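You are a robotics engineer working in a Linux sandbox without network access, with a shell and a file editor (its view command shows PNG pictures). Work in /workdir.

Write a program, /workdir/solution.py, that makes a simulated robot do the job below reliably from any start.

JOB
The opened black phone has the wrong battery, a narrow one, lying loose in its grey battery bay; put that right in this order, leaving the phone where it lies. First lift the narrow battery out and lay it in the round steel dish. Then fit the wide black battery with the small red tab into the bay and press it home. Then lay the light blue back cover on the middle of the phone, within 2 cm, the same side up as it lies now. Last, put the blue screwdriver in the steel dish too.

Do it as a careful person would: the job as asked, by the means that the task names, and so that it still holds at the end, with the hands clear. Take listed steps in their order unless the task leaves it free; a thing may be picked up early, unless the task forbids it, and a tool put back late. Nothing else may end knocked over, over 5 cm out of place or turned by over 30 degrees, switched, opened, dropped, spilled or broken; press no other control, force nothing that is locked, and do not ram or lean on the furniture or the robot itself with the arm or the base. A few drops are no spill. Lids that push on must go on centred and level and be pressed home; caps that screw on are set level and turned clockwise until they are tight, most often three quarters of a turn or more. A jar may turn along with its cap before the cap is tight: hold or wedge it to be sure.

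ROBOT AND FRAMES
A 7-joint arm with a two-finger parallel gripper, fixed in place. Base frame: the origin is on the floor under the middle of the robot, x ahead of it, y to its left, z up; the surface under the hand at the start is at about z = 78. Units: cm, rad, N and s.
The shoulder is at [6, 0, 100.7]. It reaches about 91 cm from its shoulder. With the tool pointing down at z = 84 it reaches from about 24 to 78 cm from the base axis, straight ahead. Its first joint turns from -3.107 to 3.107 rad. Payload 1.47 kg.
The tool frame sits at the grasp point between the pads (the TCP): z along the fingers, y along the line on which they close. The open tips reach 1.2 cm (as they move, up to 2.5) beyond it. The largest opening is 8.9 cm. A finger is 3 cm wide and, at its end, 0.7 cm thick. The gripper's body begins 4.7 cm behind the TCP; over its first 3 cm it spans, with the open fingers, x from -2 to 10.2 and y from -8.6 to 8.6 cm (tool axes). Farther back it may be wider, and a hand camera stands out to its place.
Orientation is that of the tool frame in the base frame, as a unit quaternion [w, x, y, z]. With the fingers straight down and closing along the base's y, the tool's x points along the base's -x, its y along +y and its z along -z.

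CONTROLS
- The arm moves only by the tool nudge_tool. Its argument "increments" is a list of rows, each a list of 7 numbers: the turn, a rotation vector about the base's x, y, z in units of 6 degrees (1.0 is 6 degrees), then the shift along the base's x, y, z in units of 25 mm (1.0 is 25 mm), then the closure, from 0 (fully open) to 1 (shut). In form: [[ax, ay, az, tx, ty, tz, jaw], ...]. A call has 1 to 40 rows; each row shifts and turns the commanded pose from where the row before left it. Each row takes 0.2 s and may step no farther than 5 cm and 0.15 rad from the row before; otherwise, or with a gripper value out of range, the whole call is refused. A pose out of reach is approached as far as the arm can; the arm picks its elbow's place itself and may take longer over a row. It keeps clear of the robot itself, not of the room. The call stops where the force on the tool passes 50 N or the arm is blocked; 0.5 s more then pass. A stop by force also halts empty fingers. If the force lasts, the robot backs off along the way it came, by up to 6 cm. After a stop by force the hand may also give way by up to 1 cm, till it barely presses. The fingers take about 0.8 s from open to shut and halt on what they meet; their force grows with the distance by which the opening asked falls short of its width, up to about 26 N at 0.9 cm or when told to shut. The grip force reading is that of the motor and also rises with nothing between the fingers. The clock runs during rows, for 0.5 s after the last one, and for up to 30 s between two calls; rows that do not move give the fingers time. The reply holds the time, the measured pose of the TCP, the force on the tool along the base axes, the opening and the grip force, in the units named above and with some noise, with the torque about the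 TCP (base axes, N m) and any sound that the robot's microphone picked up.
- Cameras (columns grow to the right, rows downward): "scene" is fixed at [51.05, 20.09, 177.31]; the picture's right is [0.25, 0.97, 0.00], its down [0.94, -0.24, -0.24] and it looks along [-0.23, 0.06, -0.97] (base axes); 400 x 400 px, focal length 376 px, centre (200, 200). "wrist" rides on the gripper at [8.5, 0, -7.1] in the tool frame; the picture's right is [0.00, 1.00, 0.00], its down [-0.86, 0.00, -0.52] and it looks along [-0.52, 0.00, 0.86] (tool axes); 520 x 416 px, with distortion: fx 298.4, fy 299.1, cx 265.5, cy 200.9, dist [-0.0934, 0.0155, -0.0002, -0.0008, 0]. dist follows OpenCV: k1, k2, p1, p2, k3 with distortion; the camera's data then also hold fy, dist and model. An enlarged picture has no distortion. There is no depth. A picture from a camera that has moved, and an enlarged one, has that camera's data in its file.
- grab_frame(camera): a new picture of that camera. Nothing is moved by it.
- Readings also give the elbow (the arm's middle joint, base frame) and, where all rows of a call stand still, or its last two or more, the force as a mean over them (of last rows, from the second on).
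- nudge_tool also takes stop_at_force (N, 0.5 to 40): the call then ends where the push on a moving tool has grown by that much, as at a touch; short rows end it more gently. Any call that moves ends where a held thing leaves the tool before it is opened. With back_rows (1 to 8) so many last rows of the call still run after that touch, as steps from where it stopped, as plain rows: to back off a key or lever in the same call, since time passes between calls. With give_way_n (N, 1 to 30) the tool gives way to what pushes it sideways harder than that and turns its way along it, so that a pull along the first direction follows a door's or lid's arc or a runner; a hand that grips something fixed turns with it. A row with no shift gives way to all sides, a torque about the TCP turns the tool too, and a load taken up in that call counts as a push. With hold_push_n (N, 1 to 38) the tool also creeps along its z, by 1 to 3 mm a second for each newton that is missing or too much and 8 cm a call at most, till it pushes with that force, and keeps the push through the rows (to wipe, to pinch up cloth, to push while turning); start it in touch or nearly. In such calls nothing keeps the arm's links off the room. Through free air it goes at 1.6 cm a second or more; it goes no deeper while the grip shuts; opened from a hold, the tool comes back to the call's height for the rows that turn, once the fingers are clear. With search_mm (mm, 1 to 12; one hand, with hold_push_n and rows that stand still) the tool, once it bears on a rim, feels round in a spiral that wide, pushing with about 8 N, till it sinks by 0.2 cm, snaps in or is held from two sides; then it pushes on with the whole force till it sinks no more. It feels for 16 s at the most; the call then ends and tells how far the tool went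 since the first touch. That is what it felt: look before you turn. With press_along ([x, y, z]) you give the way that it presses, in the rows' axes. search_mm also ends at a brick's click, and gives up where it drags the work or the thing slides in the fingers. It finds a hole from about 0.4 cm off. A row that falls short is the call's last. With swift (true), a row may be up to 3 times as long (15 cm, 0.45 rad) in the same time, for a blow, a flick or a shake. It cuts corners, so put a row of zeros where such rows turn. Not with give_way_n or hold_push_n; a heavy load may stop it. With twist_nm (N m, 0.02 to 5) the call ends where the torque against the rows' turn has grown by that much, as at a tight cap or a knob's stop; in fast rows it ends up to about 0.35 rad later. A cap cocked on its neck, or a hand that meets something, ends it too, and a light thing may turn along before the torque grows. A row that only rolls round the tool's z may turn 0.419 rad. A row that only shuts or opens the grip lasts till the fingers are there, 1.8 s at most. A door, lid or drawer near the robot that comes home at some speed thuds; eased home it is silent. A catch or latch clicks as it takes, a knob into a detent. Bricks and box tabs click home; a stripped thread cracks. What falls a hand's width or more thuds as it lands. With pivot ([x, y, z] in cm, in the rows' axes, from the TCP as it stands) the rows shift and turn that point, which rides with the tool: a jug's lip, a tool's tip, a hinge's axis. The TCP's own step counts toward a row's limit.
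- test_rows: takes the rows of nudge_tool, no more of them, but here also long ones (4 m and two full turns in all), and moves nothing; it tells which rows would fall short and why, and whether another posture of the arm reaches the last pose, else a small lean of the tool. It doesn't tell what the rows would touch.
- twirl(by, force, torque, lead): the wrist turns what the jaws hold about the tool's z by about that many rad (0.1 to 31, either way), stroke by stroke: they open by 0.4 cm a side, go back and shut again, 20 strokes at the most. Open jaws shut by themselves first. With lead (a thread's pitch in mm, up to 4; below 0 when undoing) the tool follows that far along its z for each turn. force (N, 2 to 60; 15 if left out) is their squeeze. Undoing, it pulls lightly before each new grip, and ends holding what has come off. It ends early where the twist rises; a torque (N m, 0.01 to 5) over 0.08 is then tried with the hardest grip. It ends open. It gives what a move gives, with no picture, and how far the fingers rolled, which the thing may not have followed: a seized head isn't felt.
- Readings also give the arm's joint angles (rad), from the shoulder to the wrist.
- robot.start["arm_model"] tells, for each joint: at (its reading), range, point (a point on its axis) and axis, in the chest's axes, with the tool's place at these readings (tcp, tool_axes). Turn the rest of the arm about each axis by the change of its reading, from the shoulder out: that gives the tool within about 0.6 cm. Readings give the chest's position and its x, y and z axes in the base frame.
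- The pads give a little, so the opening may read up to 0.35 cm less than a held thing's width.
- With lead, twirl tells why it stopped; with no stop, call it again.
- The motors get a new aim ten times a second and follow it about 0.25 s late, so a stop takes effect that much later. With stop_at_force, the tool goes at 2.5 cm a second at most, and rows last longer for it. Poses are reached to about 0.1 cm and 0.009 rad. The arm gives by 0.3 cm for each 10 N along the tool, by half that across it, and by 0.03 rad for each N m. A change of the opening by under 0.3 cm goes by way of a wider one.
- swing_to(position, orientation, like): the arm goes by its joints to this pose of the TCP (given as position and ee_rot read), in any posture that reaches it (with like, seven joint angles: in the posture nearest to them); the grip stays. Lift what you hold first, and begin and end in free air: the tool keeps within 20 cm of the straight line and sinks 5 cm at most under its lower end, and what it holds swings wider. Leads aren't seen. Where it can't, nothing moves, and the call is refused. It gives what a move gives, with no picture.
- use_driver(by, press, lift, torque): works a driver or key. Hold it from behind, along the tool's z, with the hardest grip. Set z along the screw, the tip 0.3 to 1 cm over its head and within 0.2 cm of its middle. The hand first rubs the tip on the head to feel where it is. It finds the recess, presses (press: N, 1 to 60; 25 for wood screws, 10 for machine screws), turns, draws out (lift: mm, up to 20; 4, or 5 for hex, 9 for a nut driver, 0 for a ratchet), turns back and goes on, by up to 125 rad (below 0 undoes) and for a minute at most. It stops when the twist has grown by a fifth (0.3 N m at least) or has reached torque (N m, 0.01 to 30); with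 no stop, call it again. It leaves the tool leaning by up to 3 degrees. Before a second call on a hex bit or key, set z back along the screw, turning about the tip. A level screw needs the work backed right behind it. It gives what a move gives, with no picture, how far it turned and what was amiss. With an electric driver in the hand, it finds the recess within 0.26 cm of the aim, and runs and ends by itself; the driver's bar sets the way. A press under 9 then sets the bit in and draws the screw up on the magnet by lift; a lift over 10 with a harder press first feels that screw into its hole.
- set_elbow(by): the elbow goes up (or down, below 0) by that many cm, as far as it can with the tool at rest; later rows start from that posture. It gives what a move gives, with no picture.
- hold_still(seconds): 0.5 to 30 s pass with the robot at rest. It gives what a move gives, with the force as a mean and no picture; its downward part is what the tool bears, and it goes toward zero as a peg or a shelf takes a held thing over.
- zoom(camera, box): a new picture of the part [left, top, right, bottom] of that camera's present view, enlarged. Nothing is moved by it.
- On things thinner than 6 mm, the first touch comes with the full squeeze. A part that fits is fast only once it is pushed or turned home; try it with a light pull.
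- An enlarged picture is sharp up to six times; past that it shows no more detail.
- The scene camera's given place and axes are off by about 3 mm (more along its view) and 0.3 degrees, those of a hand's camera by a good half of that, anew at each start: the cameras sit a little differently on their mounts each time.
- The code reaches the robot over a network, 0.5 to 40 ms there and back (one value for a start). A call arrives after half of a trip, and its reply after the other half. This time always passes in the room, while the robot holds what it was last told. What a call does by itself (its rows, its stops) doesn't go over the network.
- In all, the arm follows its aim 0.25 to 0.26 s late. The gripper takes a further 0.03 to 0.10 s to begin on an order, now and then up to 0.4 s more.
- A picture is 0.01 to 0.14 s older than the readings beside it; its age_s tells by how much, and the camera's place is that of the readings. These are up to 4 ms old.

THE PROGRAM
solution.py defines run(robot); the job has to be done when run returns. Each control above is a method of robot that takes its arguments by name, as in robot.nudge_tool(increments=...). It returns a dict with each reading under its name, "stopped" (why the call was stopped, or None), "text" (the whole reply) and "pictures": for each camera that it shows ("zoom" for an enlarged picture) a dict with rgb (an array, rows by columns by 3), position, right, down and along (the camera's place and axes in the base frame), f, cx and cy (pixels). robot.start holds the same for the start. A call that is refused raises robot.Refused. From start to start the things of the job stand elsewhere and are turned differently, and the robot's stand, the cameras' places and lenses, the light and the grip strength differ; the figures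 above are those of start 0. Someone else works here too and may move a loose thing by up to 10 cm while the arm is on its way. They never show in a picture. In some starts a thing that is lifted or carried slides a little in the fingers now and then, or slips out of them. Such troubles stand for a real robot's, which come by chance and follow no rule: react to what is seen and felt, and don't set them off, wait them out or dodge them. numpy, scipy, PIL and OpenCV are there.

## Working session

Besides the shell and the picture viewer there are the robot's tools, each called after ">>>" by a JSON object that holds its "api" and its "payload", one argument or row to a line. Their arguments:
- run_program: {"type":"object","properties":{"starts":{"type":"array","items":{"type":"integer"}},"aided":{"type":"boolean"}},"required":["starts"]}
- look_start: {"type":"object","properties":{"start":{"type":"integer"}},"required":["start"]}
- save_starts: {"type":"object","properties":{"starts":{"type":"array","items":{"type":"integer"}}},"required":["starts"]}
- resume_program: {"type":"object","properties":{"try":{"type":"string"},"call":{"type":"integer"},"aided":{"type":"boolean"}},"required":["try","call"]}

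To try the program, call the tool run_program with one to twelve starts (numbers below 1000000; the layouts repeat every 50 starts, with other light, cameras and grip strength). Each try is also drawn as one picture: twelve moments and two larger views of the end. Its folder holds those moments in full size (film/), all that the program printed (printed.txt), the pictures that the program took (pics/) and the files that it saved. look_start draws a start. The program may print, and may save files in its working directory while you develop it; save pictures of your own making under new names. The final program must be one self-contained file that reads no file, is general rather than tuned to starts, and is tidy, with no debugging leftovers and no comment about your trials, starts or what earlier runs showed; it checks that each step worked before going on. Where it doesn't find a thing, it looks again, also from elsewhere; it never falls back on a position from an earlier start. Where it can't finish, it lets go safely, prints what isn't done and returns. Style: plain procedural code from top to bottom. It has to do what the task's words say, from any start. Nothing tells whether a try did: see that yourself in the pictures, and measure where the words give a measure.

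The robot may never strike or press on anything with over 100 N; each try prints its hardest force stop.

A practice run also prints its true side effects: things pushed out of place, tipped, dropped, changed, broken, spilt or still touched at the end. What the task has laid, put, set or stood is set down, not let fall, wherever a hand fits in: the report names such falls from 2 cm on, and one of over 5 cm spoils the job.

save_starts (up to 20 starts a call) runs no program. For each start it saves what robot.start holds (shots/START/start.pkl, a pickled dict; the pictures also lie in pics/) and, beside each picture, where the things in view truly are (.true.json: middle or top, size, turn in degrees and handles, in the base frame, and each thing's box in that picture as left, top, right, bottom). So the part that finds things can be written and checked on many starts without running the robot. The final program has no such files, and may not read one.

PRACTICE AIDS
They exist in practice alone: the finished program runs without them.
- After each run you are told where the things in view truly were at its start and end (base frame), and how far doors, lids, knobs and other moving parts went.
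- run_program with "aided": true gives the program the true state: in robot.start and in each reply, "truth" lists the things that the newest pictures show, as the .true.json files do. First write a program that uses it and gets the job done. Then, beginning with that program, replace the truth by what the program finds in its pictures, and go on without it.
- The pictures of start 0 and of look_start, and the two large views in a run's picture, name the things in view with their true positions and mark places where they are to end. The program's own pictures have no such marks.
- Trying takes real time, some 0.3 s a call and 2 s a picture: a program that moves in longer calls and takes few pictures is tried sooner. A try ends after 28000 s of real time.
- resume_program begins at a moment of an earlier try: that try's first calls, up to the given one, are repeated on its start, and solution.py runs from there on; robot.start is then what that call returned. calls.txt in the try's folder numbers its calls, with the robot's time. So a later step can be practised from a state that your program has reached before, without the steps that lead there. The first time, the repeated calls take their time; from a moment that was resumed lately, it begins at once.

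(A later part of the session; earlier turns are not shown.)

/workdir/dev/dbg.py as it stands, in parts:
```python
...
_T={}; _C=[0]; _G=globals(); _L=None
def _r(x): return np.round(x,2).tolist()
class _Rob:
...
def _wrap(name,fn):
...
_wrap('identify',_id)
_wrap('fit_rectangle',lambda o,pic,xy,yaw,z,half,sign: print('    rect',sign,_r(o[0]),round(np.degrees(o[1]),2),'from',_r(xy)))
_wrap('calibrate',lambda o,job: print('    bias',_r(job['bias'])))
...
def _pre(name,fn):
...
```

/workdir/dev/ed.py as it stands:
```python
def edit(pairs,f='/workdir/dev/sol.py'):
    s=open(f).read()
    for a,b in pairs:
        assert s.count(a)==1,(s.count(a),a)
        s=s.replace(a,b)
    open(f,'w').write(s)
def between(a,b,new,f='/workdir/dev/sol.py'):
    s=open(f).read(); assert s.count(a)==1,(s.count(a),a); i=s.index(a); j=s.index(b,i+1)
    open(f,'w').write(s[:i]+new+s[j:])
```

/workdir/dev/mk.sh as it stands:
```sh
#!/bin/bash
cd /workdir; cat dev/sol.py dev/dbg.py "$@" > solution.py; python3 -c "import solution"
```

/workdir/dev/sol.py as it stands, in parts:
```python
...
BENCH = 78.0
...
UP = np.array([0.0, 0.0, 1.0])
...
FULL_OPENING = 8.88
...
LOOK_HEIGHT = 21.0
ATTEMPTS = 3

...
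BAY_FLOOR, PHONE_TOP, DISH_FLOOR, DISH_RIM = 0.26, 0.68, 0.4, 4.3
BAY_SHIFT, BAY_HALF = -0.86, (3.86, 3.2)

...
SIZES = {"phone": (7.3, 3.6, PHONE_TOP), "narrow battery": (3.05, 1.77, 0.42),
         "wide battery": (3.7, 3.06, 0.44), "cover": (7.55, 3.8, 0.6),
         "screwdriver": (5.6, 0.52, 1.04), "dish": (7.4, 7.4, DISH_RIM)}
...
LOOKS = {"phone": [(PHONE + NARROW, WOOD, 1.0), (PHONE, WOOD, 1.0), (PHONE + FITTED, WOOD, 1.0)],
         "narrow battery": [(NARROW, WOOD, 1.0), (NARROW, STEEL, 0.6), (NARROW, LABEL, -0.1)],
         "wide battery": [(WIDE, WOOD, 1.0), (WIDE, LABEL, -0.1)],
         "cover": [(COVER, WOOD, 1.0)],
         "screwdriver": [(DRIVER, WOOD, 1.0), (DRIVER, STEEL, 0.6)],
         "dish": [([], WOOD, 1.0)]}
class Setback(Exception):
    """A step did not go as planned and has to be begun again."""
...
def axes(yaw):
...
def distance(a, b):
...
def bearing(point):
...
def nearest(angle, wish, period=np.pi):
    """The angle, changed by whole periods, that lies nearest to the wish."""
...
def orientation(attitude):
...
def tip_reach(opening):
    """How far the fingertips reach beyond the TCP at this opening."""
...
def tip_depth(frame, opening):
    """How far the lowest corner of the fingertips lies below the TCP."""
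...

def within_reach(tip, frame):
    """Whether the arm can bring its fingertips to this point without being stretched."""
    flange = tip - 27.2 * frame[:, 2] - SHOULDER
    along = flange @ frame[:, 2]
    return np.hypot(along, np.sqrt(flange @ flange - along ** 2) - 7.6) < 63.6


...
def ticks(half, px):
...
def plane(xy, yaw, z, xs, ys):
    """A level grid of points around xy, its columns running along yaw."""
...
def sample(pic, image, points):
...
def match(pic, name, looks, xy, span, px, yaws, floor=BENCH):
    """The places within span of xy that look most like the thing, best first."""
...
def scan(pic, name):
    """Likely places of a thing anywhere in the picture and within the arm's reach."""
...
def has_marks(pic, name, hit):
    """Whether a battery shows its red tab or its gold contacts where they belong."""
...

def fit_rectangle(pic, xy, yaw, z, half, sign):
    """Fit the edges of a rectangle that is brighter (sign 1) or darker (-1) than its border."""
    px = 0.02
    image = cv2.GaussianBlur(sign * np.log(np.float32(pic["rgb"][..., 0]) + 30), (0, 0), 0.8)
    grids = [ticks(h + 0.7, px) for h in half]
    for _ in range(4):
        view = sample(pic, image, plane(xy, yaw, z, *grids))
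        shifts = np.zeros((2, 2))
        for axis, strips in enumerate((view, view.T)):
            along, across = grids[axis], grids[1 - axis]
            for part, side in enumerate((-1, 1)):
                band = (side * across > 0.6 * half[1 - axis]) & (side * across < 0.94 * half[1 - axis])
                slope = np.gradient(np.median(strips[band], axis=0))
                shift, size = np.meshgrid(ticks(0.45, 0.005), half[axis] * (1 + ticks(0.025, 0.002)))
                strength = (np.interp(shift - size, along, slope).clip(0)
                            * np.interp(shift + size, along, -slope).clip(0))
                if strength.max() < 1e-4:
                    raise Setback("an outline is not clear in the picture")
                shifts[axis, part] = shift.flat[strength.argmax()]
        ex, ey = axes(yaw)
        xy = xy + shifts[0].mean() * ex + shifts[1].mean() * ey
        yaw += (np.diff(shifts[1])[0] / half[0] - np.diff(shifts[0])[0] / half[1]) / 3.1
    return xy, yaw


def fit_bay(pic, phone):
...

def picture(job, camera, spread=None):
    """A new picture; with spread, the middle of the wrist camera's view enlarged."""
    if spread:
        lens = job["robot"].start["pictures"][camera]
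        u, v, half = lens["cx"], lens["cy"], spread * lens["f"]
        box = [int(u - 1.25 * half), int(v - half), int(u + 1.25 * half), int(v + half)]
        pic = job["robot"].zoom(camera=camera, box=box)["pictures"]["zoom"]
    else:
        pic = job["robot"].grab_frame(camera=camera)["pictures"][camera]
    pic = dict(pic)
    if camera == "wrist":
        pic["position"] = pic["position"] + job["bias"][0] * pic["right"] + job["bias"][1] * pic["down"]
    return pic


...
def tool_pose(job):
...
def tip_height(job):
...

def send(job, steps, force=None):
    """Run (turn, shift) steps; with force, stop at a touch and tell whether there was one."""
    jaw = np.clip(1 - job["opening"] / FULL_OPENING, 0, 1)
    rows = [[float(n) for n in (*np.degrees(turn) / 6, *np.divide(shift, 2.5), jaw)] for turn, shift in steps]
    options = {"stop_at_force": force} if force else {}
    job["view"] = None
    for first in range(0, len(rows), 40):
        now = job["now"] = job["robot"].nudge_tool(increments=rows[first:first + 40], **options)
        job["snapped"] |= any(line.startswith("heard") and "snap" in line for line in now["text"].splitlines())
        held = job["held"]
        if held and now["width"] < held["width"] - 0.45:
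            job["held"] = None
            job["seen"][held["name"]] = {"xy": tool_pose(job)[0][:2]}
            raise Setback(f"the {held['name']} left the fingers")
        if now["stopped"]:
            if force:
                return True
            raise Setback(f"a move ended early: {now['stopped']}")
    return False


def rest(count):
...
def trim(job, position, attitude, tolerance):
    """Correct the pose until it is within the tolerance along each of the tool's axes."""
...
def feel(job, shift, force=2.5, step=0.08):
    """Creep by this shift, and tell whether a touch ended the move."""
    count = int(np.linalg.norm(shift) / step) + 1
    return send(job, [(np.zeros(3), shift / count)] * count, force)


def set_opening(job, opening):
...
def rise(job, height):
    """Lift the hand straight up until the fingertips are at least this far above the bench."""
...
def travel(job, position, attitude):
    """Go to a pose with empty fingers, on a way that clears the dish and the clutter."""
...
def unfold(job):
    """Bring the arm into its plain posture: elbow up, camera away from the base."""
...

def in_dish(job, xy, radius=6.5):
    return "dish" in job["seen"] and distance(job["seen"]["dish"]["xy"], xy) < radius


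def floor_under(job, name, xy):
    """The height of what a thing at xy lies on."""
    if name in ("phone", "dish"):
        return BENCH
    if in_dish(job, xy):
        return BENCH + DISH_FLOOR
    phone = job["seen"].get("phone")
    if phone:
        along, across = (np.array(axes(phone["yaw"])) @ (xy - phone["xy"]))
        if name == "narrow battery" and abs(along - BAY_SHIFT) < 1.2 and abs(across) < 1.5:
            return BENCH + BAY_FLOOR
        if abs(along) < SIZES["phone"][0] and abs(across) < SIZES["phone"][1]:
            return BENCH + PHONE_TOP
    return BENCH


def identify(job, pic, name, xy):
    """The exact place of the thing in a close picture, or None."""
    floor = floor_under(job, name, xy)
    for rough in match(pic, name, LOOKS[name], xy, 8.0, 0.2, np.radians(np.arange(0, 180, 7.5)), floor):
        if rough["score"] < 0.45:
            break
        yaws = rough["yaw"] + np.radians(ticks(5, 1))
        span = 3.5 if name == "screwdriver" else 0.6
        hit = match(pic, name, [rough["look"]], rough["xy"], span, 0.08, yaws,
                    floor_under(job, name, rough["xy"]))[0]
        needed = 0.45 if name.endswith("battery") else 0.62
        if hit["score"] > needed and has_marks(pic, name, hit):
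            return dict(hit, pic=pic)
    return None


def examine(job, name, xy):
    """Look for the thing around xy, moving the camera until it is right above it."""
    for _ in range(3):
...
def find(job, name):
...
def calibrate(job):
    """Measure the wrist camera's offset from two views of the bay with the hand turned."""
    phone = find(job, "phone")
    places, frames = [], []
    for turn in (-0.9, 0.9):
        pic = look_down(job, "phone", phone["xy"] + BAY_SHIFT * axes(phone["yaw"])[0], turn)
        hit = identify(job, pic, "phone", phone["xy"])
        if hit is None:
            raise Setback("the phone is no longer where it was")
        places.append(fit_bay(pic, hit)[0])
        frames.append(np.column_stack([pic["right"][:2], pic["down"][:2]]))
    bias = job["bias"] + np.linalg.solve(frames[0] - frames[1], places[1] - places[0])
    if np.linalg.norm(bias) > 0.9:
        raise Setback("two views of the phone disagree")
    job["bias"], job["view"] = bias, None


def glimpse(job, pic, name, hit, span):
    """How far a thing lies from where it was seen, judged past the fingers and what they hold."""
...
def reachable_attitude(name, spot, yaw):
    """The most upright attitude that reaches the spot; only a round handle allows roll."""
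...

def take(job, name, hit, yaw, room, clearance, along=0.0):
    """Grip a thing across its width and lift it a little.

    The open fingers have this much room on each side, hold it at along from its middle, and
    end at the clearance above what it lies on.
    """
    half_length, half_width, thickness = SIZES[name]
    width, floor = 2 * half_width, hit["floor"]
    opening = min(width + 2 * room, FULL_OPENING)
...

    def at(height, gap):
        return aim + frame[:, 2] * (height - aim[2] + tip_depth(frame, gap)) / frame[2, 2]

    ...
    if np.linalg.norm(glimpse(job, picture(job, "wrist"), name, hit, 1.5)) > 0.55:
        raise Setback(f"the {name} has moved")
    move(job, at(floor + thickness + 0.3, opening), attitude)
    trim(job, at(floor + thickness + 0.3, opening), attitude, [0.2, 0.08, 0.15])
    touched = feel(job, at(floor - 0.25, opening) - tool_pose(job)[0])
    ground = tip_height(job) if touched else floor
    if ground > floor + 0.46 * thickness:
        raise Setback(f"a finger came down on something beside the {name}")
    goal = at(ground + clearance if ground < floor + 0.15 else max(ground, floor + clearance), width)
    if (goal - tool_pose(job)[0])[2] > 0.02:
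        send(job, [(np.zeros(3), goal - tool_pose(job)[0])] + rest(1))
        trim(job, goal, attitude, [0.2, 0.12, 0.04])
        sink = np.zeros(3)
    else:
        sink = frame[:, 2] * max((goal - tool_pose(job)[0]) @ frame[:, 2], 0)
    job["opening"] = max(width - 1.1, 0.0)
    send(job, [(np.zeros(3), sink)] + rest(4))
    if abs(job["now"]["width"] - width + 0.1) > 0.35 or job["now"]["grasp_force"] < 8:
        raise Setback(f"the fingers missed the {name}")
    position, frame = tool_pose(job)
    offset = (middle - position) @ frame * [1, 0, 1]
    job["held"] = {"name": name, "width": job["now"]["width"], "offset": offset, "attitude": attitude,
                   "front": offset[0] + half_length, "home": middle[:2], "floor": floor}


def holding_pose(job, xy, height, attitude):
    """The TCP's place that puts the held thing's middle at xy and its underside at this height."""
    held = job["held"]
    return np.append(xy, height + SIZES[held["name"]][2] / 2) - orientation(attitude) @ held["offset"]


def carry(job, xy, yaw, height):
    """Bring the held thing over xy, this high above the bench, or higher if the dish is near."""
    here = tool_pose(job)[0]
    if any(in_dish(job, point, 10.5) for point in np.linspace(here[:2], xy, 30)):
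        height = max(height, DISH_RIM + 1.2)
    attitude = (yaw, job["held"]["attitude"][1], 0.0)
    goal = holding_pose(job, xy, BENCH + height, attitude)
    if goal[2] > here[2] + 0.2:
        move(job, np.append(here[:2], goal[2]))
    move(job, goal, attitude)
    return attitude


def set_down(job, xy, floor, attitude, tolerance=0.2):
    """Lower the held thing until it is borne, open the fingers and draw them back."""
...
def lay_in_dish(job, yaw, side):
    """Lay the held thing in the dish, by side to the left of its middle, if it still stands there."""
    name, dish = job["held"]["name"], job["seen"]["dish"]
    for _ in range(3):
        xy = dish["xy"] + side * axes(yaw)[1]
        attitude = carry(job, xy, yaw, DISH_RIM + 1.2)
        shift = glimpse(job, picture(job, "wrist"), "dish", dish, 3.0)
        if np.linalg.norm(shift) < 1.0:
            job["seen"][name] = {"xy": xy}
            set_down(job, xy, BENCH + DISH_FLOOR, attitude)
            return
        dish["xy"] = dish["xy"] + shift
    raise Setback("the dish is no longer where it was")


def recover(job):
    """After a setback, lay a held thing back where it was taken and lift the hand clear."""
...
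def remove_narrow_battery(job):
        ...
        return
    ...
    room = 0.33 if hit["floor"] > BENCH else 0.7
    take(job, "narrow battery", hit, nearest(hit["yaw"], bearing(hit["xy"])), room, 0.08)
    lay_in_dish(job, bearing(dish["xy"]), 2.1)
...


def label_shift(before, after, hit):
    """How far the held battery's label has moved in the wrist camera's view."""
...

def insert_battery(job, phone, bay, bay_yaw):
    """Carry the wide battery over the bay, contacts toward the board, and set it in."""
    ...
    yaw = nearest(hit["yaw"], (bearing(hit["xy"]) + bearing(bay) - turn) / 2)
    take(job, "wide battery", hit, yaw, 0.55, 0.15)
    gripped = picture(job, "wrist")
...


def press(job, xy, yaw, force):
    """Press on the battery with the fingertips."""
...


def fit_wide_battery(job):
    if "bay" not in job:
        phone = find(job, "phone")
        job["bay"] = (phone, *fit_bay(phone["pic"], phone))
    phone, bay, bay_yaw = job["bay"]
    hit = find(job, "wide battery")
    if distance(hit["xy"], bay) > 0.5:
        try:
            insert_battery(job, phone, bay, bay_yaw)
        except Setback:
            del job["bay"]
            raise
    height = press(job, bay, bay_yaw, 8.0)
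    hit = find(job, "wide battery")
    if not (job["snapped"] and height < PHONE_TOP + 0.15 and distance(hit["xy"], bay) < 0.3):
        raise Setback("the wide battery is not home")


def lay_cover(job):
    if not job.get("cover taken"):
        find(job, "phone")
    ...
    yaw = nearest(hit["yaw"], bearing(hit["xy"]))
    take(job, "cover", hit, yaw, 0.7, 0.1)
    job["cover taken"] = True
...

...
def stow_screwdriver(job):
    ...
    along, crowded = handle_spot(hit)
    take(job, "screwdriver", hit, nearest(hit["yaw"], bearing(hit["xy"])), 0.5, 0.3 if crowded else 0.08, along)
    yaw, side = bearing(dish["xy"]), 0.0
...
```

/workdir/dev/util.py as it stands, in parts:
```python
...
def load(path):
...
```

```bash
cd /workdir; python3 - <<'E'
import sys; sys.path.insert(0,'dev')
from ed import *
between("    goal = at(ground + clearance if","    job[\"opening\"] = max(width - 1.1",'''    goal = at(max(ground, floor + clearance) if clearance else ground, width)
''')
edit([("    send(job, [(np.zeros(3), sink)] + rest(4))\n","    send(job, [(np.zeros(3), goal - tool_pose(job)[0])] + rest(4))\n"),
("room, 0.08)","room, 0.0)"),("0.55, 0.15)","0.55, 0.0)"),("0.7, 0.1)","0.7, 0.0)"),("0.3 if crowded else 0.08","0.3 if crowded else 0.0")])
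# debug output to a file, summary to stdout
s=open('dev/dbg.py').read()
s=s.replace("def _r(x):","""import builtins as _b
def print(*a):
    t=' '.join(str(x) for x in a); _L.write('> '+t+'\\n'); _L.flush()
    if not t.startswith(' ') and not t.startswith('Done'): _b.print(f'[{_C[0]}]',t)
def _r(x):""")
open('dev/dbg.py','w').write(s)
E
cat > dev/x_slip.py <<'E'

def _run(robot):
    job = {"robot": robot, "now": robot.start, "opening": FULL_OPENING, "held": None, "view": None,
           "seen": {}, "bias": np.zeros(2), "snapped": False}
    for name in ("phone", "wide battery", "cover", "screwdriver", "dish"):
        hits = scan(robot.start["pictures"]["scene"], name)
        if hits and hits[0]["score"] > 0.72:
            job["seen"][name] = hits[0]
    unfold(job); calibrate(job)
    res=[]
    for name in ("wide battery","cover","wide battery","cover","wide battery","cover"):
        ph='take'
        try:
            hit=find(job,name); yaw=nearest(hit['yaw'],bearing(hit['xy']))
            take(job,name,hit,yaw,0.55,0.0); t0=job['now']['time_s']; tip=tip_height(job)-78
            ph='lift'; att=carry(job,hit['xy'],yaw,1.8)
            for k in range(2):
                ph=f'go{k}'; carry(job,hit['xy']+3*axes(yaw)[0],yaw,1.8); send(job,rest(5)); carry(job,hit['xy'],yaw,1.8)
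            ph='down'; set_down(job,hit['xy'],78,att)
            res.append(f"{name[:4]} ok tip{tip:.2f} {job['now']['time_s']-t0:.0f}s")
        except Setback as e:
            res.append(f"{name[:4]} {ph} tip{tip:.2f} {job['now']['time_s']-t0:.1f}s {str(e)[-16:]}" if ph!='take' else str(e)); recover(job)
    print(res)
E
dev/mk.sh dev/x_slip.py
python3 - <<'E'
import json,glob,numpy as np
for s in (0,1,16):
    t=json.load(open(glob.glob(f'/workdir/shots/{s}/pics/*scene.true.json')[0]))
    t=t if isinstance(t,list) else t.get('things',t)
    print(s,[(x['name'],x['centre']) for x in t][:14], len(t))
E
```

```text
0 [('thin old battery', [26.8, 48.1, 78.5]), ('steel parts dish', [44.0, 13.2, 80.1]), ('opened phone', [26.9, 48.1, 78.4]), ('phone back cover', [2.9, 61.4, 78.3]), ('blue screwdriver', [43.0, 51.6, 78.5]), ('phone battery', [31.8, 34.7, 78.2]), ('board cover', [30.5, 51.7, 78.6]), ('charging cable', [40.9, 56.1, 78.2])] 8
1 [('thin old battery', [63.0, 10.0, 78.5]), ('steel parts dish', [61.0, -17.8, 80.1]), ('opened phone', [63.0, 10.0, 78.4]), ('phone back cover', [62.5, 42.4, 78.3]), ('blue screwdriver', [83.6, -22.8, 78.5]), ('phone battery', [57.0, -3.0, 78.2]), ('board cover', [68.1, 10.0, 78.6]), ('charging cable', [78.6, 5.6, 78.2])] 8
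16 [('thin old battery', [37.4, 51.6, 78.5]), ('steel parts dish', [62.5, 22.8, 80.1]), ('opened phone', [37.5, 51.6, 78.4]), ('phone back cover', [4.4, 69.2, 78.3]), ('blue screwdriver', [58.0, 64.9, 78.5]), ('phone battery', [42.4, 38.2, 78.2]), ('board cover', [41.1, 55.2, 78.6]), ('usb plug', [23.3, 82.2, 110.0])] 8
```

>>> {"api": "run_program", "payload": {
  "starts": [0,1,2,3,4,5],
  "aided": true
}}

```text
start 0: the program ran to its end; ended at 238 s after 129 calls; force stops 0; side effects: none; picture: runs/012_start0/film.png
truly, at the start (base frame, cm): thin old battery middle [26.8, 48.1, 78.5], turned -45.0 degrees; steel parts dish middle [44.0, 13.2, 80.1], turned 90.0 degrees; opened phone middle [26.9, 48.1, 78.4], turned -45.0 degrees; phone back cover middle [2.9, 61.4, 78.3], turned -45.0 degrees; blue screwdriver middle [43.0, 51.6, 78.5], turned 22.0 degrees; phone battery middle [31.8, 34.7, 78.2], turned -45.0 degrees; board cover middle [30.5, 51.7, 78.6], turned -45.0 degrees; charging cable middle [40.9, 56.1, 78.2]
truly, at the end (base frame, cm): thin old battery middle [26.8, 48.1, 78.5], turned -45.0 degrees; steel parts dish middle [44.0, 13.2, 80.1], turned 90.0 degrees; opened phone middle [26.9, 48.1, 78.4], turned -45.0 degrees; phone back cover middle [3.1, 61.1, 78.3], turned -46.0 degrees; blue screwdriver middle [43.0, 51.6, 78.5], turned 22.0 degrees; flex cable middle [17.7, 86.2, 78.6], turned -66.0 degrees; board cover middle [30.5, 51.7, 78.6], turned -45.0 degrees; fine tweezers middle [19.0, 85.8, 78.2], turned 102.0 degrees; black tweezers middle [18.7, 87.2, 78.5], turned 100.0 degrees; frame glue tube middle [14.0, 92.2, 79.0], turned -27.0 degrees; cleaning brush middle [19.2, 88.1, 79.3], turned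 -72.0 degrees; charging cable middle [40.9, 56.1, 78.2]; phone battery middle [31.7, 34.7, 78.2], turned -44.0 degrees
truly, parts that move: phone power button slides from 0 (shut) to 1 (open) mm: -0 at the start, -0 to -0 on the way, -0 at the end
[129] ['wide lift tip0.02 1.9s left the fingers', 'cove ok tip0.02 18s', 'wide ok tip0.01 20s', 'cove lift tip0.01 1.2s left the fingers', 'wide ok tip0.02 18s', 'cove ok tip0.00 18s']
[129] calls 129 cpu 40

start 1: the program ran to its end; ended at 251 s after 138 calls; force stops 0; side effects: none; picture: runs/012_start1/film.png
truly, at the start (base frame, cm): thin old battery middle [63.0, 10.0, 78.5], turned -90.0 degrees; steel parts dish middle [61.0, -17.8, 80.1], turned -167.0 degrees; opened phone middle [63.0, 10.0, 78.4], turned -90.0 degrees; phone back cover middle [62.5, 42.4, 78.3], turned -90.0 degrees; blue screwdriver middle [83.6, -22.8, 78.5], turned -86.0 degrees; phone battery middle [57.0, -3.0, 78.2], turned -90.0 degrees; board cover middle [68.1, 10.0, 78.6], turned -90.0 degrees; charging cable middle [78.6, 5.6, 78.2]
truly, at the end (base frame, cm): thin old battery middle [63.0, 10.0, 78.5], turned -90.0 degrees; steel parts dish middle [61.0, -17.8, 80.1], turned -167.0 degrees; opened phone middle [63.0, 10.0, 78.4], turned -90.0 degrees; phone back cover middle [62.4, 42.8, 78.3], turned -90.0 degrees; blue screwdriver middle [83.6, -22.8, 78.5], turned -86.0 degrees; masking tape roll middle [76.4, 52.8, 95.3], turned 6.0 degrees; flex cable middle [83.5, 43.4, 78.6], turned -111.0 degrees; fine tweezers middle [84.2, 42.2, 78.2], turned 57.0 degrees; tape scrap middle [84.9, 40.9, 78.8], turned -108.0 degrees; flex cable middle [85.0, 41.3, 78.6], turned -108.0 degrees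; short glue tube middle [83.4, 51.9, 78.7], turned -68.0 degrees; black tweezers middle [84.9, 43.4, 78.5], turned 55.0 degrees; frame glue tube middle [85.2, 50.3, 79.0], turned -72.0 degrees; micro plug middle [85.8, 46.0, 84.2], turned 150.0 degrees; camera frame middle [85.5, 46.1, 78.3], turned -89.0 degrees; shield can middle [86.1, 42.2, 79.1], turned -108.0 degrees
truly, parts that move: phone power button slides from 0 (shut) to 1 (open) mm: -0 at the start, -0 to -0 on the way, -0 at the end
[138] ['wide ok tip0.01 18s', 'cove go0 tip0.02 3.1s short of its aim', 'wide ok tip0.01 18s', 'cove go0 tip0.03 3.2s short of its aim', 'wide ok tip-0.00 18s', 'cove go0 tip0.05 3.9s short of its aim']
[138] calls 138 cpu 40

start 2: the program ran to its end; ended at 263 s after 146 calls; force stops 0; side effects: none; picture: runs/012_start2/film.png
truly, at the start (base frame, cm): thin old battery middle [37.4, 44.5, 78.5], turned -45.0 degrees; steel parts dish middle [65.5, 7.5, 80.1], turned -163.0 degrees; opened phone middle [37.5, 44.6, 78.4], turned -45.0 degrees; phone back cover middle [6.8, 62.4, 78.3], turned -45.0 degrees; blue screwdriver middle [31.0, 35.2, 78.5], turned -139.0 degrees; phone battery middle [42.4, 31.1, 78.2], turned -45.0 degrees; board cover middle [41.1, 48.2, 78.6], turned -45.0 degrees; usb plug middle [23.3, 75.1, 110.0], turned 153.0 degrees
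truly, at the end (base frame, cm): thin old battery middle [37.4, 44.5, 78.5], turned -45.0 degrees; steel parts dish middle [65.5, 7.5, 80.1], turned -163.0 degrees; opened phone middle [37.5, 44.6, 78.4], turned -45.0 degrees; phone back cover middle [6.5, 62.6, 78.3], turned -45.0 degrees; blue screwdriver middle [31.0, 35.2, 78.5], turned -139.0 degrees; usb plug middle [23.3, 75.1, 110.0], turned 153.0 degrees; board cover middle [41.1, 48.2, 78.6], turned -45.0 degrees; thick usb cable middle [24.0, 74.9, 121.7]
truly, parts that move: phone power button slides from 0 (shut) to 1 (open) mm: -0 at the start, -0 to -0 on the way, -0 at the end
[146] ['wide ok tip0.01 18s', 'cove ok tip-0.01 18s', 'wide ok tip0.02 18s', 'cove ok tip0.02 18s', 'wide ok tip0.03 19s', 'cove ok tip0.03 19s']
[146] calls 146 cpu 40

start 3: the program ran to its end; ended at 266 s after 145 calls; force stops 0; side effects: none; picture: runs/012_start3/film.png
truly, at the start (base frame, cm): thin old battery middle [53.0, 15.0, 78.5], turned -90.0 degrees; steel parts dish middle [45.1, -25.2, 80.1], turned 56.0 degrees; opened phone middle [53.0, 15.0, 78.4], turned -90.0 degrees; phone back cover middle [48.6, 52.8, 78.3], turned -90.0 degrees; blue screwdriver middle [66.6, -7.7, 78.5], turned -67.0 degrees; phone battery middle [47.0, 2.0, 78.2], turned -90.0 degrees; board cover middle [58.1, 15.0, 78.6], turned -90.0 degrees; charging cable middle [68.6, 10.6, 78.2]
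truly, at the end (base frame, cm): thin old battery middle [53.0, 15.0, 78.5], turned -90.0 degrees; steel parts dish middle [45.1, -25.2, 80.1], turned 56.0 degrees; opened phone middle [53.0, 15.0, 78.4], turned -90.0 degrees; phone back cover middle [48.5, 53.0, 78.3], turned -90.0 degrees; blue screwdriver middle [66.6, -7.7, 78.5], turned -67.0 degrees; board cover middle [58.1, 15.0, 78.6], turned -90.0 degrees
truly, parts that move: phone power button slides from 0 (shut) to 1 (open) mm: -0 at the start, -0 to -0 on the way, -0 at the end
[145] ['wide ok tip0.03 18s', 'cove ok tip0.00 18s', 'wide ok tip0.00 19s', 'cove ok tip0.01 18s', 'wide ok tip-0.01 18s', 'cove ok tip0.03 19s']
[145] calls 145 cpu 40

start 4: the program ran to its end; ended at 255 s after 146 calls; force stops 0; side effects: none; picture: runs/012_start4/film.png
truly, at the start (base frame, cm): thin old battery middle [37.4, 51.6, 78.5], turned -45.0 degrees; steel parts dish middle [46.3, 20.3, 80.1], turned 146.0 degrees; opened phone middle [37.5, 51.6, 78.4], turned -45.0 degrees; phone back cover middle [27.6, 57.6, 78.3], turned -45.0 degrees; blue screwdriver middle [54.0, 59.0, 78.5], turned -48.0 degrees; phone battery middle [42.4, 38.2, 78.2], turned -45.0 degrees; board cover middle [41.1, 55.2, 78.6], turned -45.0 degrees
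truly, at the end (base frame, cm): thin old battery middle [37.4, 51.6, 78.5], turned -45.0 degrees; steel parts dish middle [46.3, 20.3, 80.1], turned 146.0 degrees; opened phone middle [37.5, 51.6, 78.4], turned -45.0 degrees; phone back cover middle [27.4, 57.6, 78.3], turned -45.0 degrees; blue screwdriver middle [54.0, 59.0, 78.5], turned -48.0 degrees; phone screw middle [37.8, 56.4, 78.6], turned -45.0 degrees; phone screw middle [38.9, 57.5, 78.6], turned -45.0 degrees; board cover middle [41.1, 55.2, 78.6], turned -45.0 degrees; charging cable middle [51.6, 59.6, 78.2]; phone battery middle [42.4, 38.1, 78.2], turned -45.0 degrees; label backing strip middle [62.3, 69.9, 78.0]; rubber band middle [67.9, 63.1, 80.2], turned -45.0 degrees; rubber band middle [68.3, 61.9, 80.4], turned -17.0 degrees; flex cable middle [68.9, 69.1, 79.1], turned -48.0 degrees; yellow parts tray middle [70.5, 60.2, 79.0], turned -48.0 degrees; plastic pry tool middle [69.3, 69.1, 78.8], turned -25.0 degrees
truly, parts that move: phone power button slides from 0 (shut) to 1 (open) mm: -0 at the start, -0 to -0 on the way, -0 at the end
[146] ['wide ok tip0.01 18s', 'cove ok tip0.01 19s', 'wide ok tip-0.00 18s', 'cove ok tip0.00 18s', 'wide ok tip0.03 18s', 'cove ok tip0.01 19s']
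[146] calls 146 cpu 40

start 5: the program ran to its end; ended at 265 s after 147 calls; force stops 0; side effects: none; picture: runs/012_start5/film.png
truly, at the start (base frame, cm): thin old battery middle [33.9, 48.1, 78.5], turned -45.0 degrees; steel parts dish middle [60.4, 19.1, 80.1], turned -57.0 degrees; opened phone middle [33.9, 48.1, 78.4], turned -45.0 degrees; phone back cover middle [10.4, 62.5, 78.3], turned -45.0 degrees; blue screwdriver middle [26.8, 54.3, 78.5], turned 1.0 degrees; board cover middle [37.5, 51.7, 78.6], turned -45.0 degrees; phone battery middle [38.9, 34.7, 78.2], turned -45.0 degrees; charging cable middle [48.0, 56.1, 78.2]
truly, at the end (base frame, cm): thin old battery middle [33.9, 48.1, 78.5], turned -45.0 degrees; steel parts dish middle [60.4, 19.1, 80.1], turned -57.0 degrees; opened phone middle [33.9, 48.1, 78.4], turned -45.0 degrees; phone back cover middle [10.4, 62.5, 78.3], turned -45.0 degrees; blue screwdriver middle [26.8, 54.3, 78.5], turned 1.0 degrees; fine tweezers middle [26.1, 85.8, 78.2], turned 102.0 degrees; tape scrap middle [27.5, 85.5, 78.8], turned -63.0 degrees; flex cable middle [27.3, 85.7, 78.6], turned -63.0 degrees; board cover middle [37.5, 51.7, 78.6], turned -45.0 degrees; shield can middle [30.7, 86.0, 78.4], turned -71.0 degrees; cleaning brush middle [26.3, 88.1, 79.3], turned -72.0 degrees; flex cable middle [31.9, 86.5, 78.7], turned -81.0 degrees; flex cable middle [32.0, 88.7, 78.5], turned -64.0 degrees; charging cable middle [48.0, 56.1, 78.2]; brass wool ball middle [36.2, 91.5, 78.7], turned -45.0 degrees; phone battery middle [38.9, 34.7, 78.2], turned -45.0 degrees
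truly, parts that move: phone power button slides from 0 (shut) to 1 (open) mm: -0 at the start, -0 to -0 on the way, -0 at the end
[147] ['wide ok tip0.00 18s', 'cove ok tip0.04 19s', 'wide ok tip0.03 18s', 'cove ok tip0.01 18s', 'wide ok tip0.01 18s', 'cove ok tip-0.00 18s']
[147] calls 147 cpu 41
```

```bash
cd /workdir; cat > dev/g4.py <<'E'
import sys,pickle,glob,numpy as np,cv2
sys.path.insert(0,'dev'); from sol import *
ims=[]
for f in sorted(glob.glob('runs/01[0-2]*/ident.pkl')):
    D=[d for d in pickle.load(open(f,'rb')) if d['name']=='wide battery']
    if not D: continue
    d=D[0]; job={'seen':d['seen']}; h=identify(job,d['pic'],d['name'],d['xy']); t=d['truth']
    xy,yaw=fit_rectangle(d['pic'],h['xy'],h['yaw'],78.44,SIZES['wide battery'][:2],-1)
    h2=match(d['pic'],'wide battery',[LOOKS['wide battery'][1]],h['xy'],0.2,0.03,h['yaw']+np.radians(ticks(2,0.25)))[0]
    A=np.array(axes(h['yaw']))
    print(f[5:15],t['yaw']+90,'ncc',np.round(A@(h['xy']-t['centre'][:2]),2),round(np.degrees(h['yaw']),1),'rect',np.round(A@(xy-t['centre'][:2]),2),round(np.degrees(yaw),2),'fine',np.round(A@(h2['xy']-t['centre'][:2]),2),round(np.degrees(h2['yaw']),2),round(h2['score'],2))
    if '012' in f: ims.append(sample(d['pic'],d['pic']['rgb'],plane(h['xy'],h['yaw'],78.44,ticks(4.6,0.03),ticks(4,0.03))))
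cv2.imwrite('t.png',np.vstack([np.hstack(ims[:3]),np.hstack(ims[3:6])])[...,::-1])
E
python3 dev/g4.py
```

```text
010_start0 45.0 ncc [0.01 0.02] 45.0 rect [0.01 0.  ] 44.78 fine [-0.02 -0.01] 45.0 0.79
010_start2 45.0 ncc [-0.01  0.06] 45.0 rect [0.11 0.06] 43.62 fine [-0.01  0.06] 45.0 0.75
011_start0 45.0 ncc [0.01 0.02] 45.0 rect [0.01 0.  ] 44.81 fine [ 0.01 -0.01] 45.0 0.79
011_start1 0.0 ncc [0.05 0.02] 0.0 rect [0.07 0.03] -0.32 fine [0.05 0.02] 0.0 0.69
012_start0 45.0 ncc [0.05 0.02] 45.0 rect [ 0.03 -0.  ] 44.82 fine [ 0.02 -0.01] 45.0 0.78
012_start1 0.0 ncc [0.09 0.02] 0.0 rect [0.07 0.03] 0.03 fine [0.06 0.02] 0.0 0.69
012_start2 45.0 ncc [0.03 0.1 ] 45.0 rect [0.04 0.1 ] 44.91 fine [0.  0.1] 45.0 0.74
012_start3 0.0 ncc [0.03 0.09] 0.0 rect [0.   0.05] 0.04 fine [0.   0.03] 0.25 0.76
012_start4 45.0 ncc [-0.05 -0.  ] 45.0 rect [-0.01  0.03] 45.18 fine [-0.02  0.03] 45.0 0.73
012_start5 45.0 ncc [-0.04 -0.05] 45.0 rect [ 0.   -0.02] 44.86 fine [-0.01 -0.02] 45.0 0.75
```

View /workdir/t.png

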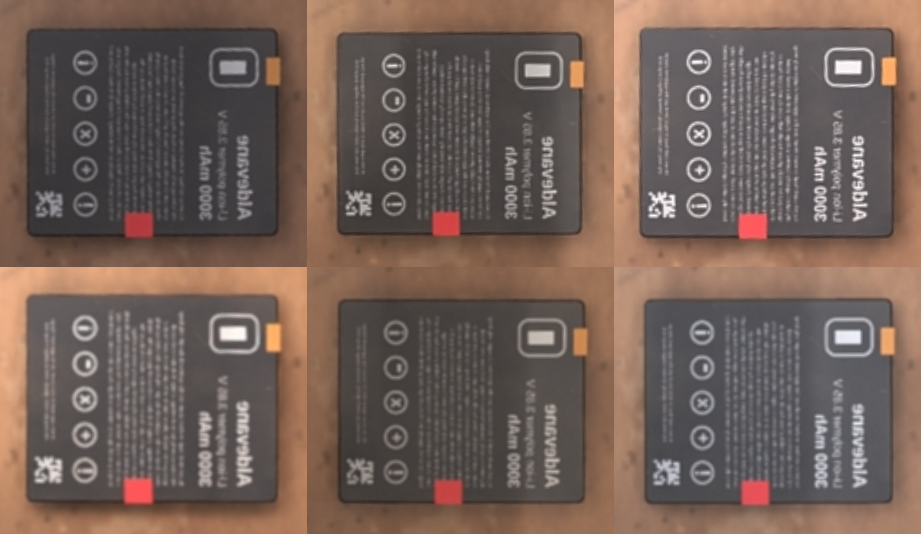

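```bash
cd /workdir; cat > dev/g4.py <<'E'
import sys,pickle,glob,numpy as np,cv2,time
sys.path.insert(0,'dev'); from sol import *
for f in sorted(glob.glob('runs/01[0-2]*/ident.pkl')):
    D=[d for d in pickle.load(open(f,'rb')) if d['name']=='phone']
    for d in (D[1:3] if '012' in f else D[3:5]):
        job={'seen':d['seen']}; h=identify(job,d['pic'],d['name'],d['xy']); t=d['truth']
        xy,yaw=fit_bay(d['pic'],h); xy=xy-BAY_SHIFT*axes(yaw)[0]; t0=time.time()
        h2=match(d['pic'],'phone',[h['look']],h['xy'],-0.0,0.04,h['yaw']+np.radians(ticks(1,0.25)))[0]
        A=np.array(axes(h['yaw']))
        print(f[5:15],LOOKS['phone'].index(h['look']),'rect',np.round(A@(xy-t['centre'][:2]),2),round(np.degrees(yaw),2),'fine-rect',np.round(A@(h2['xy']-xy),2),round(np.degrees(h2['yaw']),2),round(h2['score'],2),round(time.time()-t0,1))
E
python3 dev/g4.py
```

```text
010_start0 0 rect [-0.08  0.02] 44.86 fine-rect [0.03 0.01] 44.75 0.76 0.8
010_start0 1 rect [-0.08  0.03] 44.81 fine-rect [0.03 0.  ] 44.75 0.79 0.8
010_start2 0 rect [-0.15  0.05] 45.08 fine-rect [0.05 0.01] 45.0 0.72 0.8
010_start2 1 rect [-0.18  0.01] 44.96 fine-rect [ 0.07 -0.03] 45.0 0.76 0.8
011_start0 0 rect [-0.08  0.02] 44.85 fine-rect [0.04 0.01] 44.75 0.76 0.8
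011_start0 1 rect [-0.06  0.03] 44.92 fine-rect [ 0.01 -0.  ] 44.75 0.79 0.8
011_start1 0 rect [ 0.02 -0.01] -0.17 fine-rect [ 0.01 -0.02] 0.0 0.7 0.8
011_start1 1 rect [-0.    0.03] -0.06 fine-rect [0.02 0.03] -0.25 0.73 0.8
012_start0 0 rect [-0.26 -0.1 ] 44.77 fine-rect [0.01 0.01] 44.75 0.76 0.8
012_start0 0 rect [ 0.13 -0.13] 44.91 fine-rect [ 0.02 -0.04] 44.75 0.78 0.8
012_start1 0 rect [-0.11  0.21] -0.16 fine-rect [-0.03  0.04] -0.25 0.71 0.8
012_start1 0 rect [-0.16 -0.12] -0.06 fine-rect [-0.01 -0.03] 0.0 0.73 0.8
012_start2 0 rect [-0.27  0.06] 45.01 fine-rect [ 0.08 -0.01] 45.0 0.73 0.8
012_start2 0 rect [-0.13 -0.09] 45.03 fine-rect [0.02 0.03] 45.0 0.74 0.8
012_start3 0 rect [ 0.22 -0.15] 0.11 fine-rect [ 0.03 -0.01] 0.0 0.74 0.8
012_start3 0 rect [0.05 0.29] 0.11 fine-rect [0.   0.03] 0.25 0.76 0.8
012_start4 0 rect [-0.15  0.15] 44.97 fine-rect [-0.03 -0.02] 45.0 0.75 0.8
012_start4 0 rect [-0.12 -0.  ] 45.04 fine-rect [0.02 0.01] 45.0 0.77 0.8
012_start5 0 rect [ 0.02 -0.09] 44.89 fine-rect [0. 0.] 44.75 0.77 0.8
012_start5 0 rect [ 0.03 -0.02] 44.87 fine-rect [-0.01  0.01] 45.0 0.79 0.8
```

```bash
cd /workdir; cp dev/sol.py dev/sol_v1.py; python3 - <<'E'
import sys; sys.path.insert(0,'dev')
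from ed import *
between("def fit_rectangle(","def picture(job","")
edit([("BAY_SHIFT, BAY_HALF = -0.86, (3.86, 3.2)","BAY_SHIFT = -0.88\nOVER_RIM = DISH_RIM + 0.55"),
("ATTEMPTS = 3","ATTEMPTS = 7"),
('''def send(job, steps, force=None):
    """Run (turn, shift) steps; with force, stop at a touch and tell whether there was one."""''',
'''def send(job, steps, **options):
    """Run (turn, shift) steps, and tell whether a touch that was asked for ended them."""'''),
('''    options = {"stop_at_force": force} if force else {}
''',''),
("            if force:\n","            if \"stop_at_force\" in options:\n"),
("shift / count)] * count, force)","shift / count)] * count, stop_at_force=force)"),
('''        if hit["score"] > needed and has_marks(pic, name, hit):
''','''        if hit["score"] > needed and has_marks(pic, name, hit):
            if name in ("phone", "wide battery"):
                look = LOOKS[name][-1] if name == "wide battery" else hit["look"]
                exact = match(pic, name, [look], hit["xy"], 0.0, 0.04, hit["yaw"] + np.radians(ticks(1, 0.25)),
                              hit["floor"])[0]
                hit.update(xy=exact["xy"], yaw=exact["yaw"])
'''),
('''two views of the bay with''','''two views of the phone with'''),
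('''phone["xy"] + BAY_SHIFT * axes(phone["yaw"])[0], turn)''','''phone["xy"], turn)'''),
("places.append(fit_bay(pic, hit)[0])","places.append(hit[\"xy\"])"),
])
between("def in_dish(job","def identify(",'''def in_dish(job, xy, radius=6.5):
    return "dish" in job["seen"] and distance(job["seen"]["dish"]["xy"], xy) < radius


def bay_middle(phone):
    return phone["xy"] + BAY_SHIFT * axes(phone["yaw"])[0]


def over_bay(job, xy, slack):
    phone = job["seen"]["phone"]
    return np.abs(np.array(axes(phone["yaw"])) @ (xy - bay_middle(phone))).max() < slack


def gap(name, hit, points):
    """How far the nearest of these points lies outside a thing's outline."""
    local = np.abs((points - hit["xy"]) @ np.array(axes(hit["yaw"])).T)
    if name == "dish":
        return np.linalg.norm(local, axis=-1).min() - SIZES[name][0]
    return (local - SIZES[name][:2]).max(axis=-1).min()


def floor_under(job, name, xy):
    """The height of what a thing at xy lies on."""
    if name in ("phone", "dish"):
        return BENCH
    if in_dish(job, xy, 5.5):
        return BENCH + DISH_FLOOR
    if name == "narrow battery" and over_bay(job, xy, 1.3):
        return BENCH + BAY_FLOOR
    return BENCH + PHONE_TOP * (gap("phone", job["seen"]["phone"], xy) < 0)


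''')
between("def take(job","def holding_pose(",'''def free_spot(job, name, hit):
    """A place close by where the thing and the fingers beside it are clear of all other things."""
    half_length, half_width, _ = SIZES[name]
    area = plane(0, hit["yaw"], 0, ticks(half_length + 1, 0.5), ticks(half_width + 3.5, 0.5))[..., :2]
    others = {other: seen for other, seen in job["seen"].items() if other != name and "yaw" in seen}
    inland = (others["phone"]["xy"] + others["dish"]["xy"]) / 2

    def cost(spot):
        overlap = sum(max(0.5 - gap(other, seen, area + spot), 0) for other, seen in others.items())
        return 4 * overlap + distance(spot, hit["xy"]) + 0.3 * distance(spot, inland)

    return min((hit["xy"] + radius * axes(angle)[0] for radius in (3, 4.5, 6, 7.5, 9)
                for angle in np.radians(np.arange(0, 360, 20))), key=cost)


def slide(job, name, hit, goal, turn=0.0):
    """Press lightly on a flat thing with the fingertips and slide it to the goal."""
    spot, attitude = hit["xy"], (nearest(hit["yaw"], bearing(hit["xy"])), 0.0, 0.0)
    opening = 2.0
    if in_dish(job, spot, 12.5):
        inward = job["seen"]["dish"]["xy"] - spot
        yaw = np.arctan2(inward[1], inward[0])
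        spot, attitude, opening = spot - 0.8 * axes(yaw)[0], (yaw, 0.6, 0.0), 0.0
    elif not within_reach(np.append(spot, BENCH), orientation(attitude)):
        attitude = reachable_attitude(name, spot, attitude[0])
    frame = orientation(attitude)
    contact = np.append(spot, hit["floor"] + SIZES[name][2]) - frame @ fingertip(attitude, opening)
    back = frame[:, 2] / frame[2, 2]
    travel(job, contact + (DISH_RIM + 1) * back, attitude)
    set_opening(job, opening)
    if not (feel(job, contact + 1.2 * back - tool_pose(job)[0], 4.0, 0.4) or feel(job, -2.2 * back)):
        raise Setback(f"the {name} is not under the fingers")
    way = np.append(goal - hit["xy"], 0.0)
    count = int(max(np.linalg.norm(way) / 0.25, abs(turn) / 0.03)) + 3
    job["seen"][name] = {"xy": goal}
    send(job, rest(2) + [(turn / count * UP, way / count)] * count + rest(2),
         hold_push_n=3.0, press_along=[0, 0, -1])
    rise(job, 3.0)


def free_up(job, name, hit):
    """Slide a thing that the fingers cannot get round to where they can."""
    if name == "narrow battery" and over_bay(job, hit["xy"], 3.0):
        phone = job["seen"]["phone"]
        slide(job, name, hit, bay_middle(phone), nearest(phone["yaw"] - hit["yaw"], 0))
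    elif name != "screwdriver":
        slide(job, name, hit, free_spot(job, name, hit))
    raise Setback(f"there was no room for the fingers round the {name}")


def take(job, name, hit, yaw, room, along=0.0, clearance=0.0):
    """Grip a thing across its width, with the fingertips down on what it lies on.

    The open fingers have this much room on each side, hold it at along from its middle, and
    stay at least the clearance above the ground.
    """
    half_length, half_width, thickness = SIZES[name]
    width, floor = 2 * half_width, hit["floor"]
    opening = min(width + 2 * room, FULL_OPENING)
    middle = np.append(hit["xy"], floor + thickness / 2)
    spot = hit["xy"] + along * axes(hit["yaw"])[0]
    attitude = reachable_attitude(name, spot, yaw)
    frame = orientation(attitude)
    aim = np.append(spot, middle[2]) - frame @ fingertip(attitude, width)

    def at(height, gap):
        return aim + frame[:, 2] * (height - aim[2] + tip_depth(frame, gap)) / frame[2, 2]

    travel(job, at(BENCH + DISH_RIM + 1, opening), attitude)
    set_opening(job, opening)
    if feel(job, at(floor + thickness + 1.2, opening) - tool_pose(job)[0], 4.0, 0.45):
        free_up(job, name, hit)
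    trim(job, at(floor + thickness + 1.2, opening), attitude, [0.15, 0.08, 0.3])
    if np.linalg.norm(glimpse(job, picture(job, "wrist"), name, hit, 1.5)) > 0.55:
        raise Setback(f"the {name} has moved")
    touched = feel(job, at(floor - 0.25, opening) - tool_pose(job)[0])
    ground = tip_height(job) if touched else floor
    if ground > floor + 0.46 * thickness:
        free_up(job, name, hit)
    job["opening"] = max(width - 1.1, 0.0)
    level = max(ground, floor + clearance) if clearance else ground
    send(job, [(np.zeros(3), at(level, width) - tool_pose(job)[0])] + rest(4))
    if abs(job["now"]["width"] - width + 0.1) > 0.35 or job["now"]["grasp_force"] < 8:
        raise Setback(f"the fingers missed the {name}")
    position, frame = tool_pose(job)
    offset = (middle - position) @ frame * [1, 0, 1]
    job["held"] = {"name": name, "width": job["now"]["width"], "offset": offset, "attitude": attitude,
                   "front": offset[0] + half_length, "home": middle[:2], "floor": floor}


''')
edit([('''def within_reach(''','''def fingertip(attitude, opening):
    """The point between the fingertips, in the tool frame, that is lowest at this pitch."""
    return np.array([-1.5 * min(attitude[1] / 0.2, 1), 0, tip_reach(opening)])


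def within_reach('''),
("height = max(height, DISH_RIM + 1.2)","height = max(height, OVER_RIM)"),
("carry(job, xy, yaw, DISH_RIM + 1.2)","carry(job, xy, yaw, OVER_RIM)"),
("room, 0.0)","room)"),("0.7, 0.0)","0.7)"),("0.5, 0.3 if crowded else 0.0, along)","0.5, along, 0.3 * crowded)"),
("    def at(height, gap):\n        return aim + frame[:, 2] * (height - aim[2] + tip_depth(frame, gap))","    def at(height, spread):\n        return aim + frame[:, 2] * (height - aim[2] + tip_depth(frame, spread))"),
])
between("def insert_battery(","def press(",'''def insert_battery(job, phone, hit):
    """Carry the wide battery over the bay, contacts toward the board, and set it in."""
    bay = bay_middle(phone)
    turn = nearest(phone["yaw"] - hit["yaw"], 0, 2 * np.pi)
    yaw = nearest(hit["yaw"], (bearing(hit["xy"]) + bearing(bay) - turn) / 2)
    take(job, "wide battery", hit, yaw, 0.55)
    gripped = picture(job, "wrist")
    attitude = carry(job, bay, yaw + turn, PHONE_TOP + 1.0)
    pic = picture(job, "wrist")
    if np.linalg.norm(glimpse(job, pic, "phone", phone, 1.5)) > 0.55:
        raise Setback("the phone has moved")
    if label_shift(gripped, pic, hit) > 0.07:
        raise Setback("the wide battery slid in the fingers")
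    job["seen"]["wide battery"] = {"xy": bay}
    set_down(job, bay, BENCH + PHONE_TOP - 0.35, attitude, 0.05)


''')
between("def fit_wide_battery(","def lay_cover(",'''def fit_wide_battery(job):
    phone = find(job, "phone")
    bay = bay_middle(phone)
    hit = find(job, "wide battery")
    if not over_bay(job, hit["xy"], 2.5):
        insert_battery(job, phone, hit)
        hit = find(job, "wide battery")
    turn = nearest(phone["yaw"] - hit["yaw"], 0, 2 * np.pi)
    if distance(hit["xy"], bay) > 0.2 or abs(turn) > 0.03:
        slide(job, "wide battery", hit, bay, turn)
        hit = find(job, "wide battery")
        if distance(hit["xy"], bay) > 0.3:
            raise Setback("the wide battery lies on the bay's rim")
    height = press(job, bay, phone["yaw"], 8.0)
    hit = find(job, "wide battery")
    if not (job["snapped"] and height < PHONE_TOP + 0.15 and distance(hit["xy"], bay) < 0.3):
        raise Setback("the wide battery is not home")


''')
s=open('dev/dbg.py').read()
import re
s='\n'.join(l for l in s.split('\n') if not l.startswith("_wrap('fit_rectangle'"))
s+='''
_pre('slide',lambda job,name,hit,goal,turn=0: print('slide',name,_r(hit['xy']),'->',_r(goal),round(np.degrees(turn),1)))
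_DROP={}
_carry=carry; _send=send; _A=[None]
def carry(job,xy,yaw,height):
    d=_DROP.get(job['held']['name'])
    _A[0]=d if d else None
    try: return _carry(job,xy,yaw,height)
    finally: _A[0]=None
def send(job,steps,**o):
    if _A[0]:
        way=np.cumsum([s[1][:2] for s in steps],axis=0); L=np.linalg.norm(way,axis=1)
        if L[-1]>2:
            d=_A[0].pop(0); _A[0]=None; d=d if d>=0 else L[-1]+d
            k=int(np.argmin(abs(L-d))); sc=d/max(L[k],1e-6)
            rows=[[float(n) for n in (*np.degrees(t)/6,*np.divide(s,2.5)*sc,np.clip(1-(job['opening'] if i<k else job['held']['width']+1.2)/FULL_OPENING,0,1))] for i,(t,s) in enumerate(steps[:k+2])]
            job['now']=job['robot'].nudge_tool(increments=rows); n=job['held']['name']; job['held']=None; job['view']=None
            job['seen'][n]={'xy':tool_pose(job)[0][:2]}; raise Setback(f'TEST DROP {n} at {d:.1f} of {L[-1]:.1f}')
    return _send(job,steps,**o)
'''
open('dev/dbg.py','w').write(s)
E
cat > dev/x_drop.py <<'E'
_DROP.update({'narrow battery':[2.5,5.0,12.0],'wide battery':[-6.0,-2.0],'cover':[-5.0,-2.5],'screwdriver':[8.0,-12.0]})
E
dev/mk.sh dev/x_drop.py
```

```text
(no output)
```

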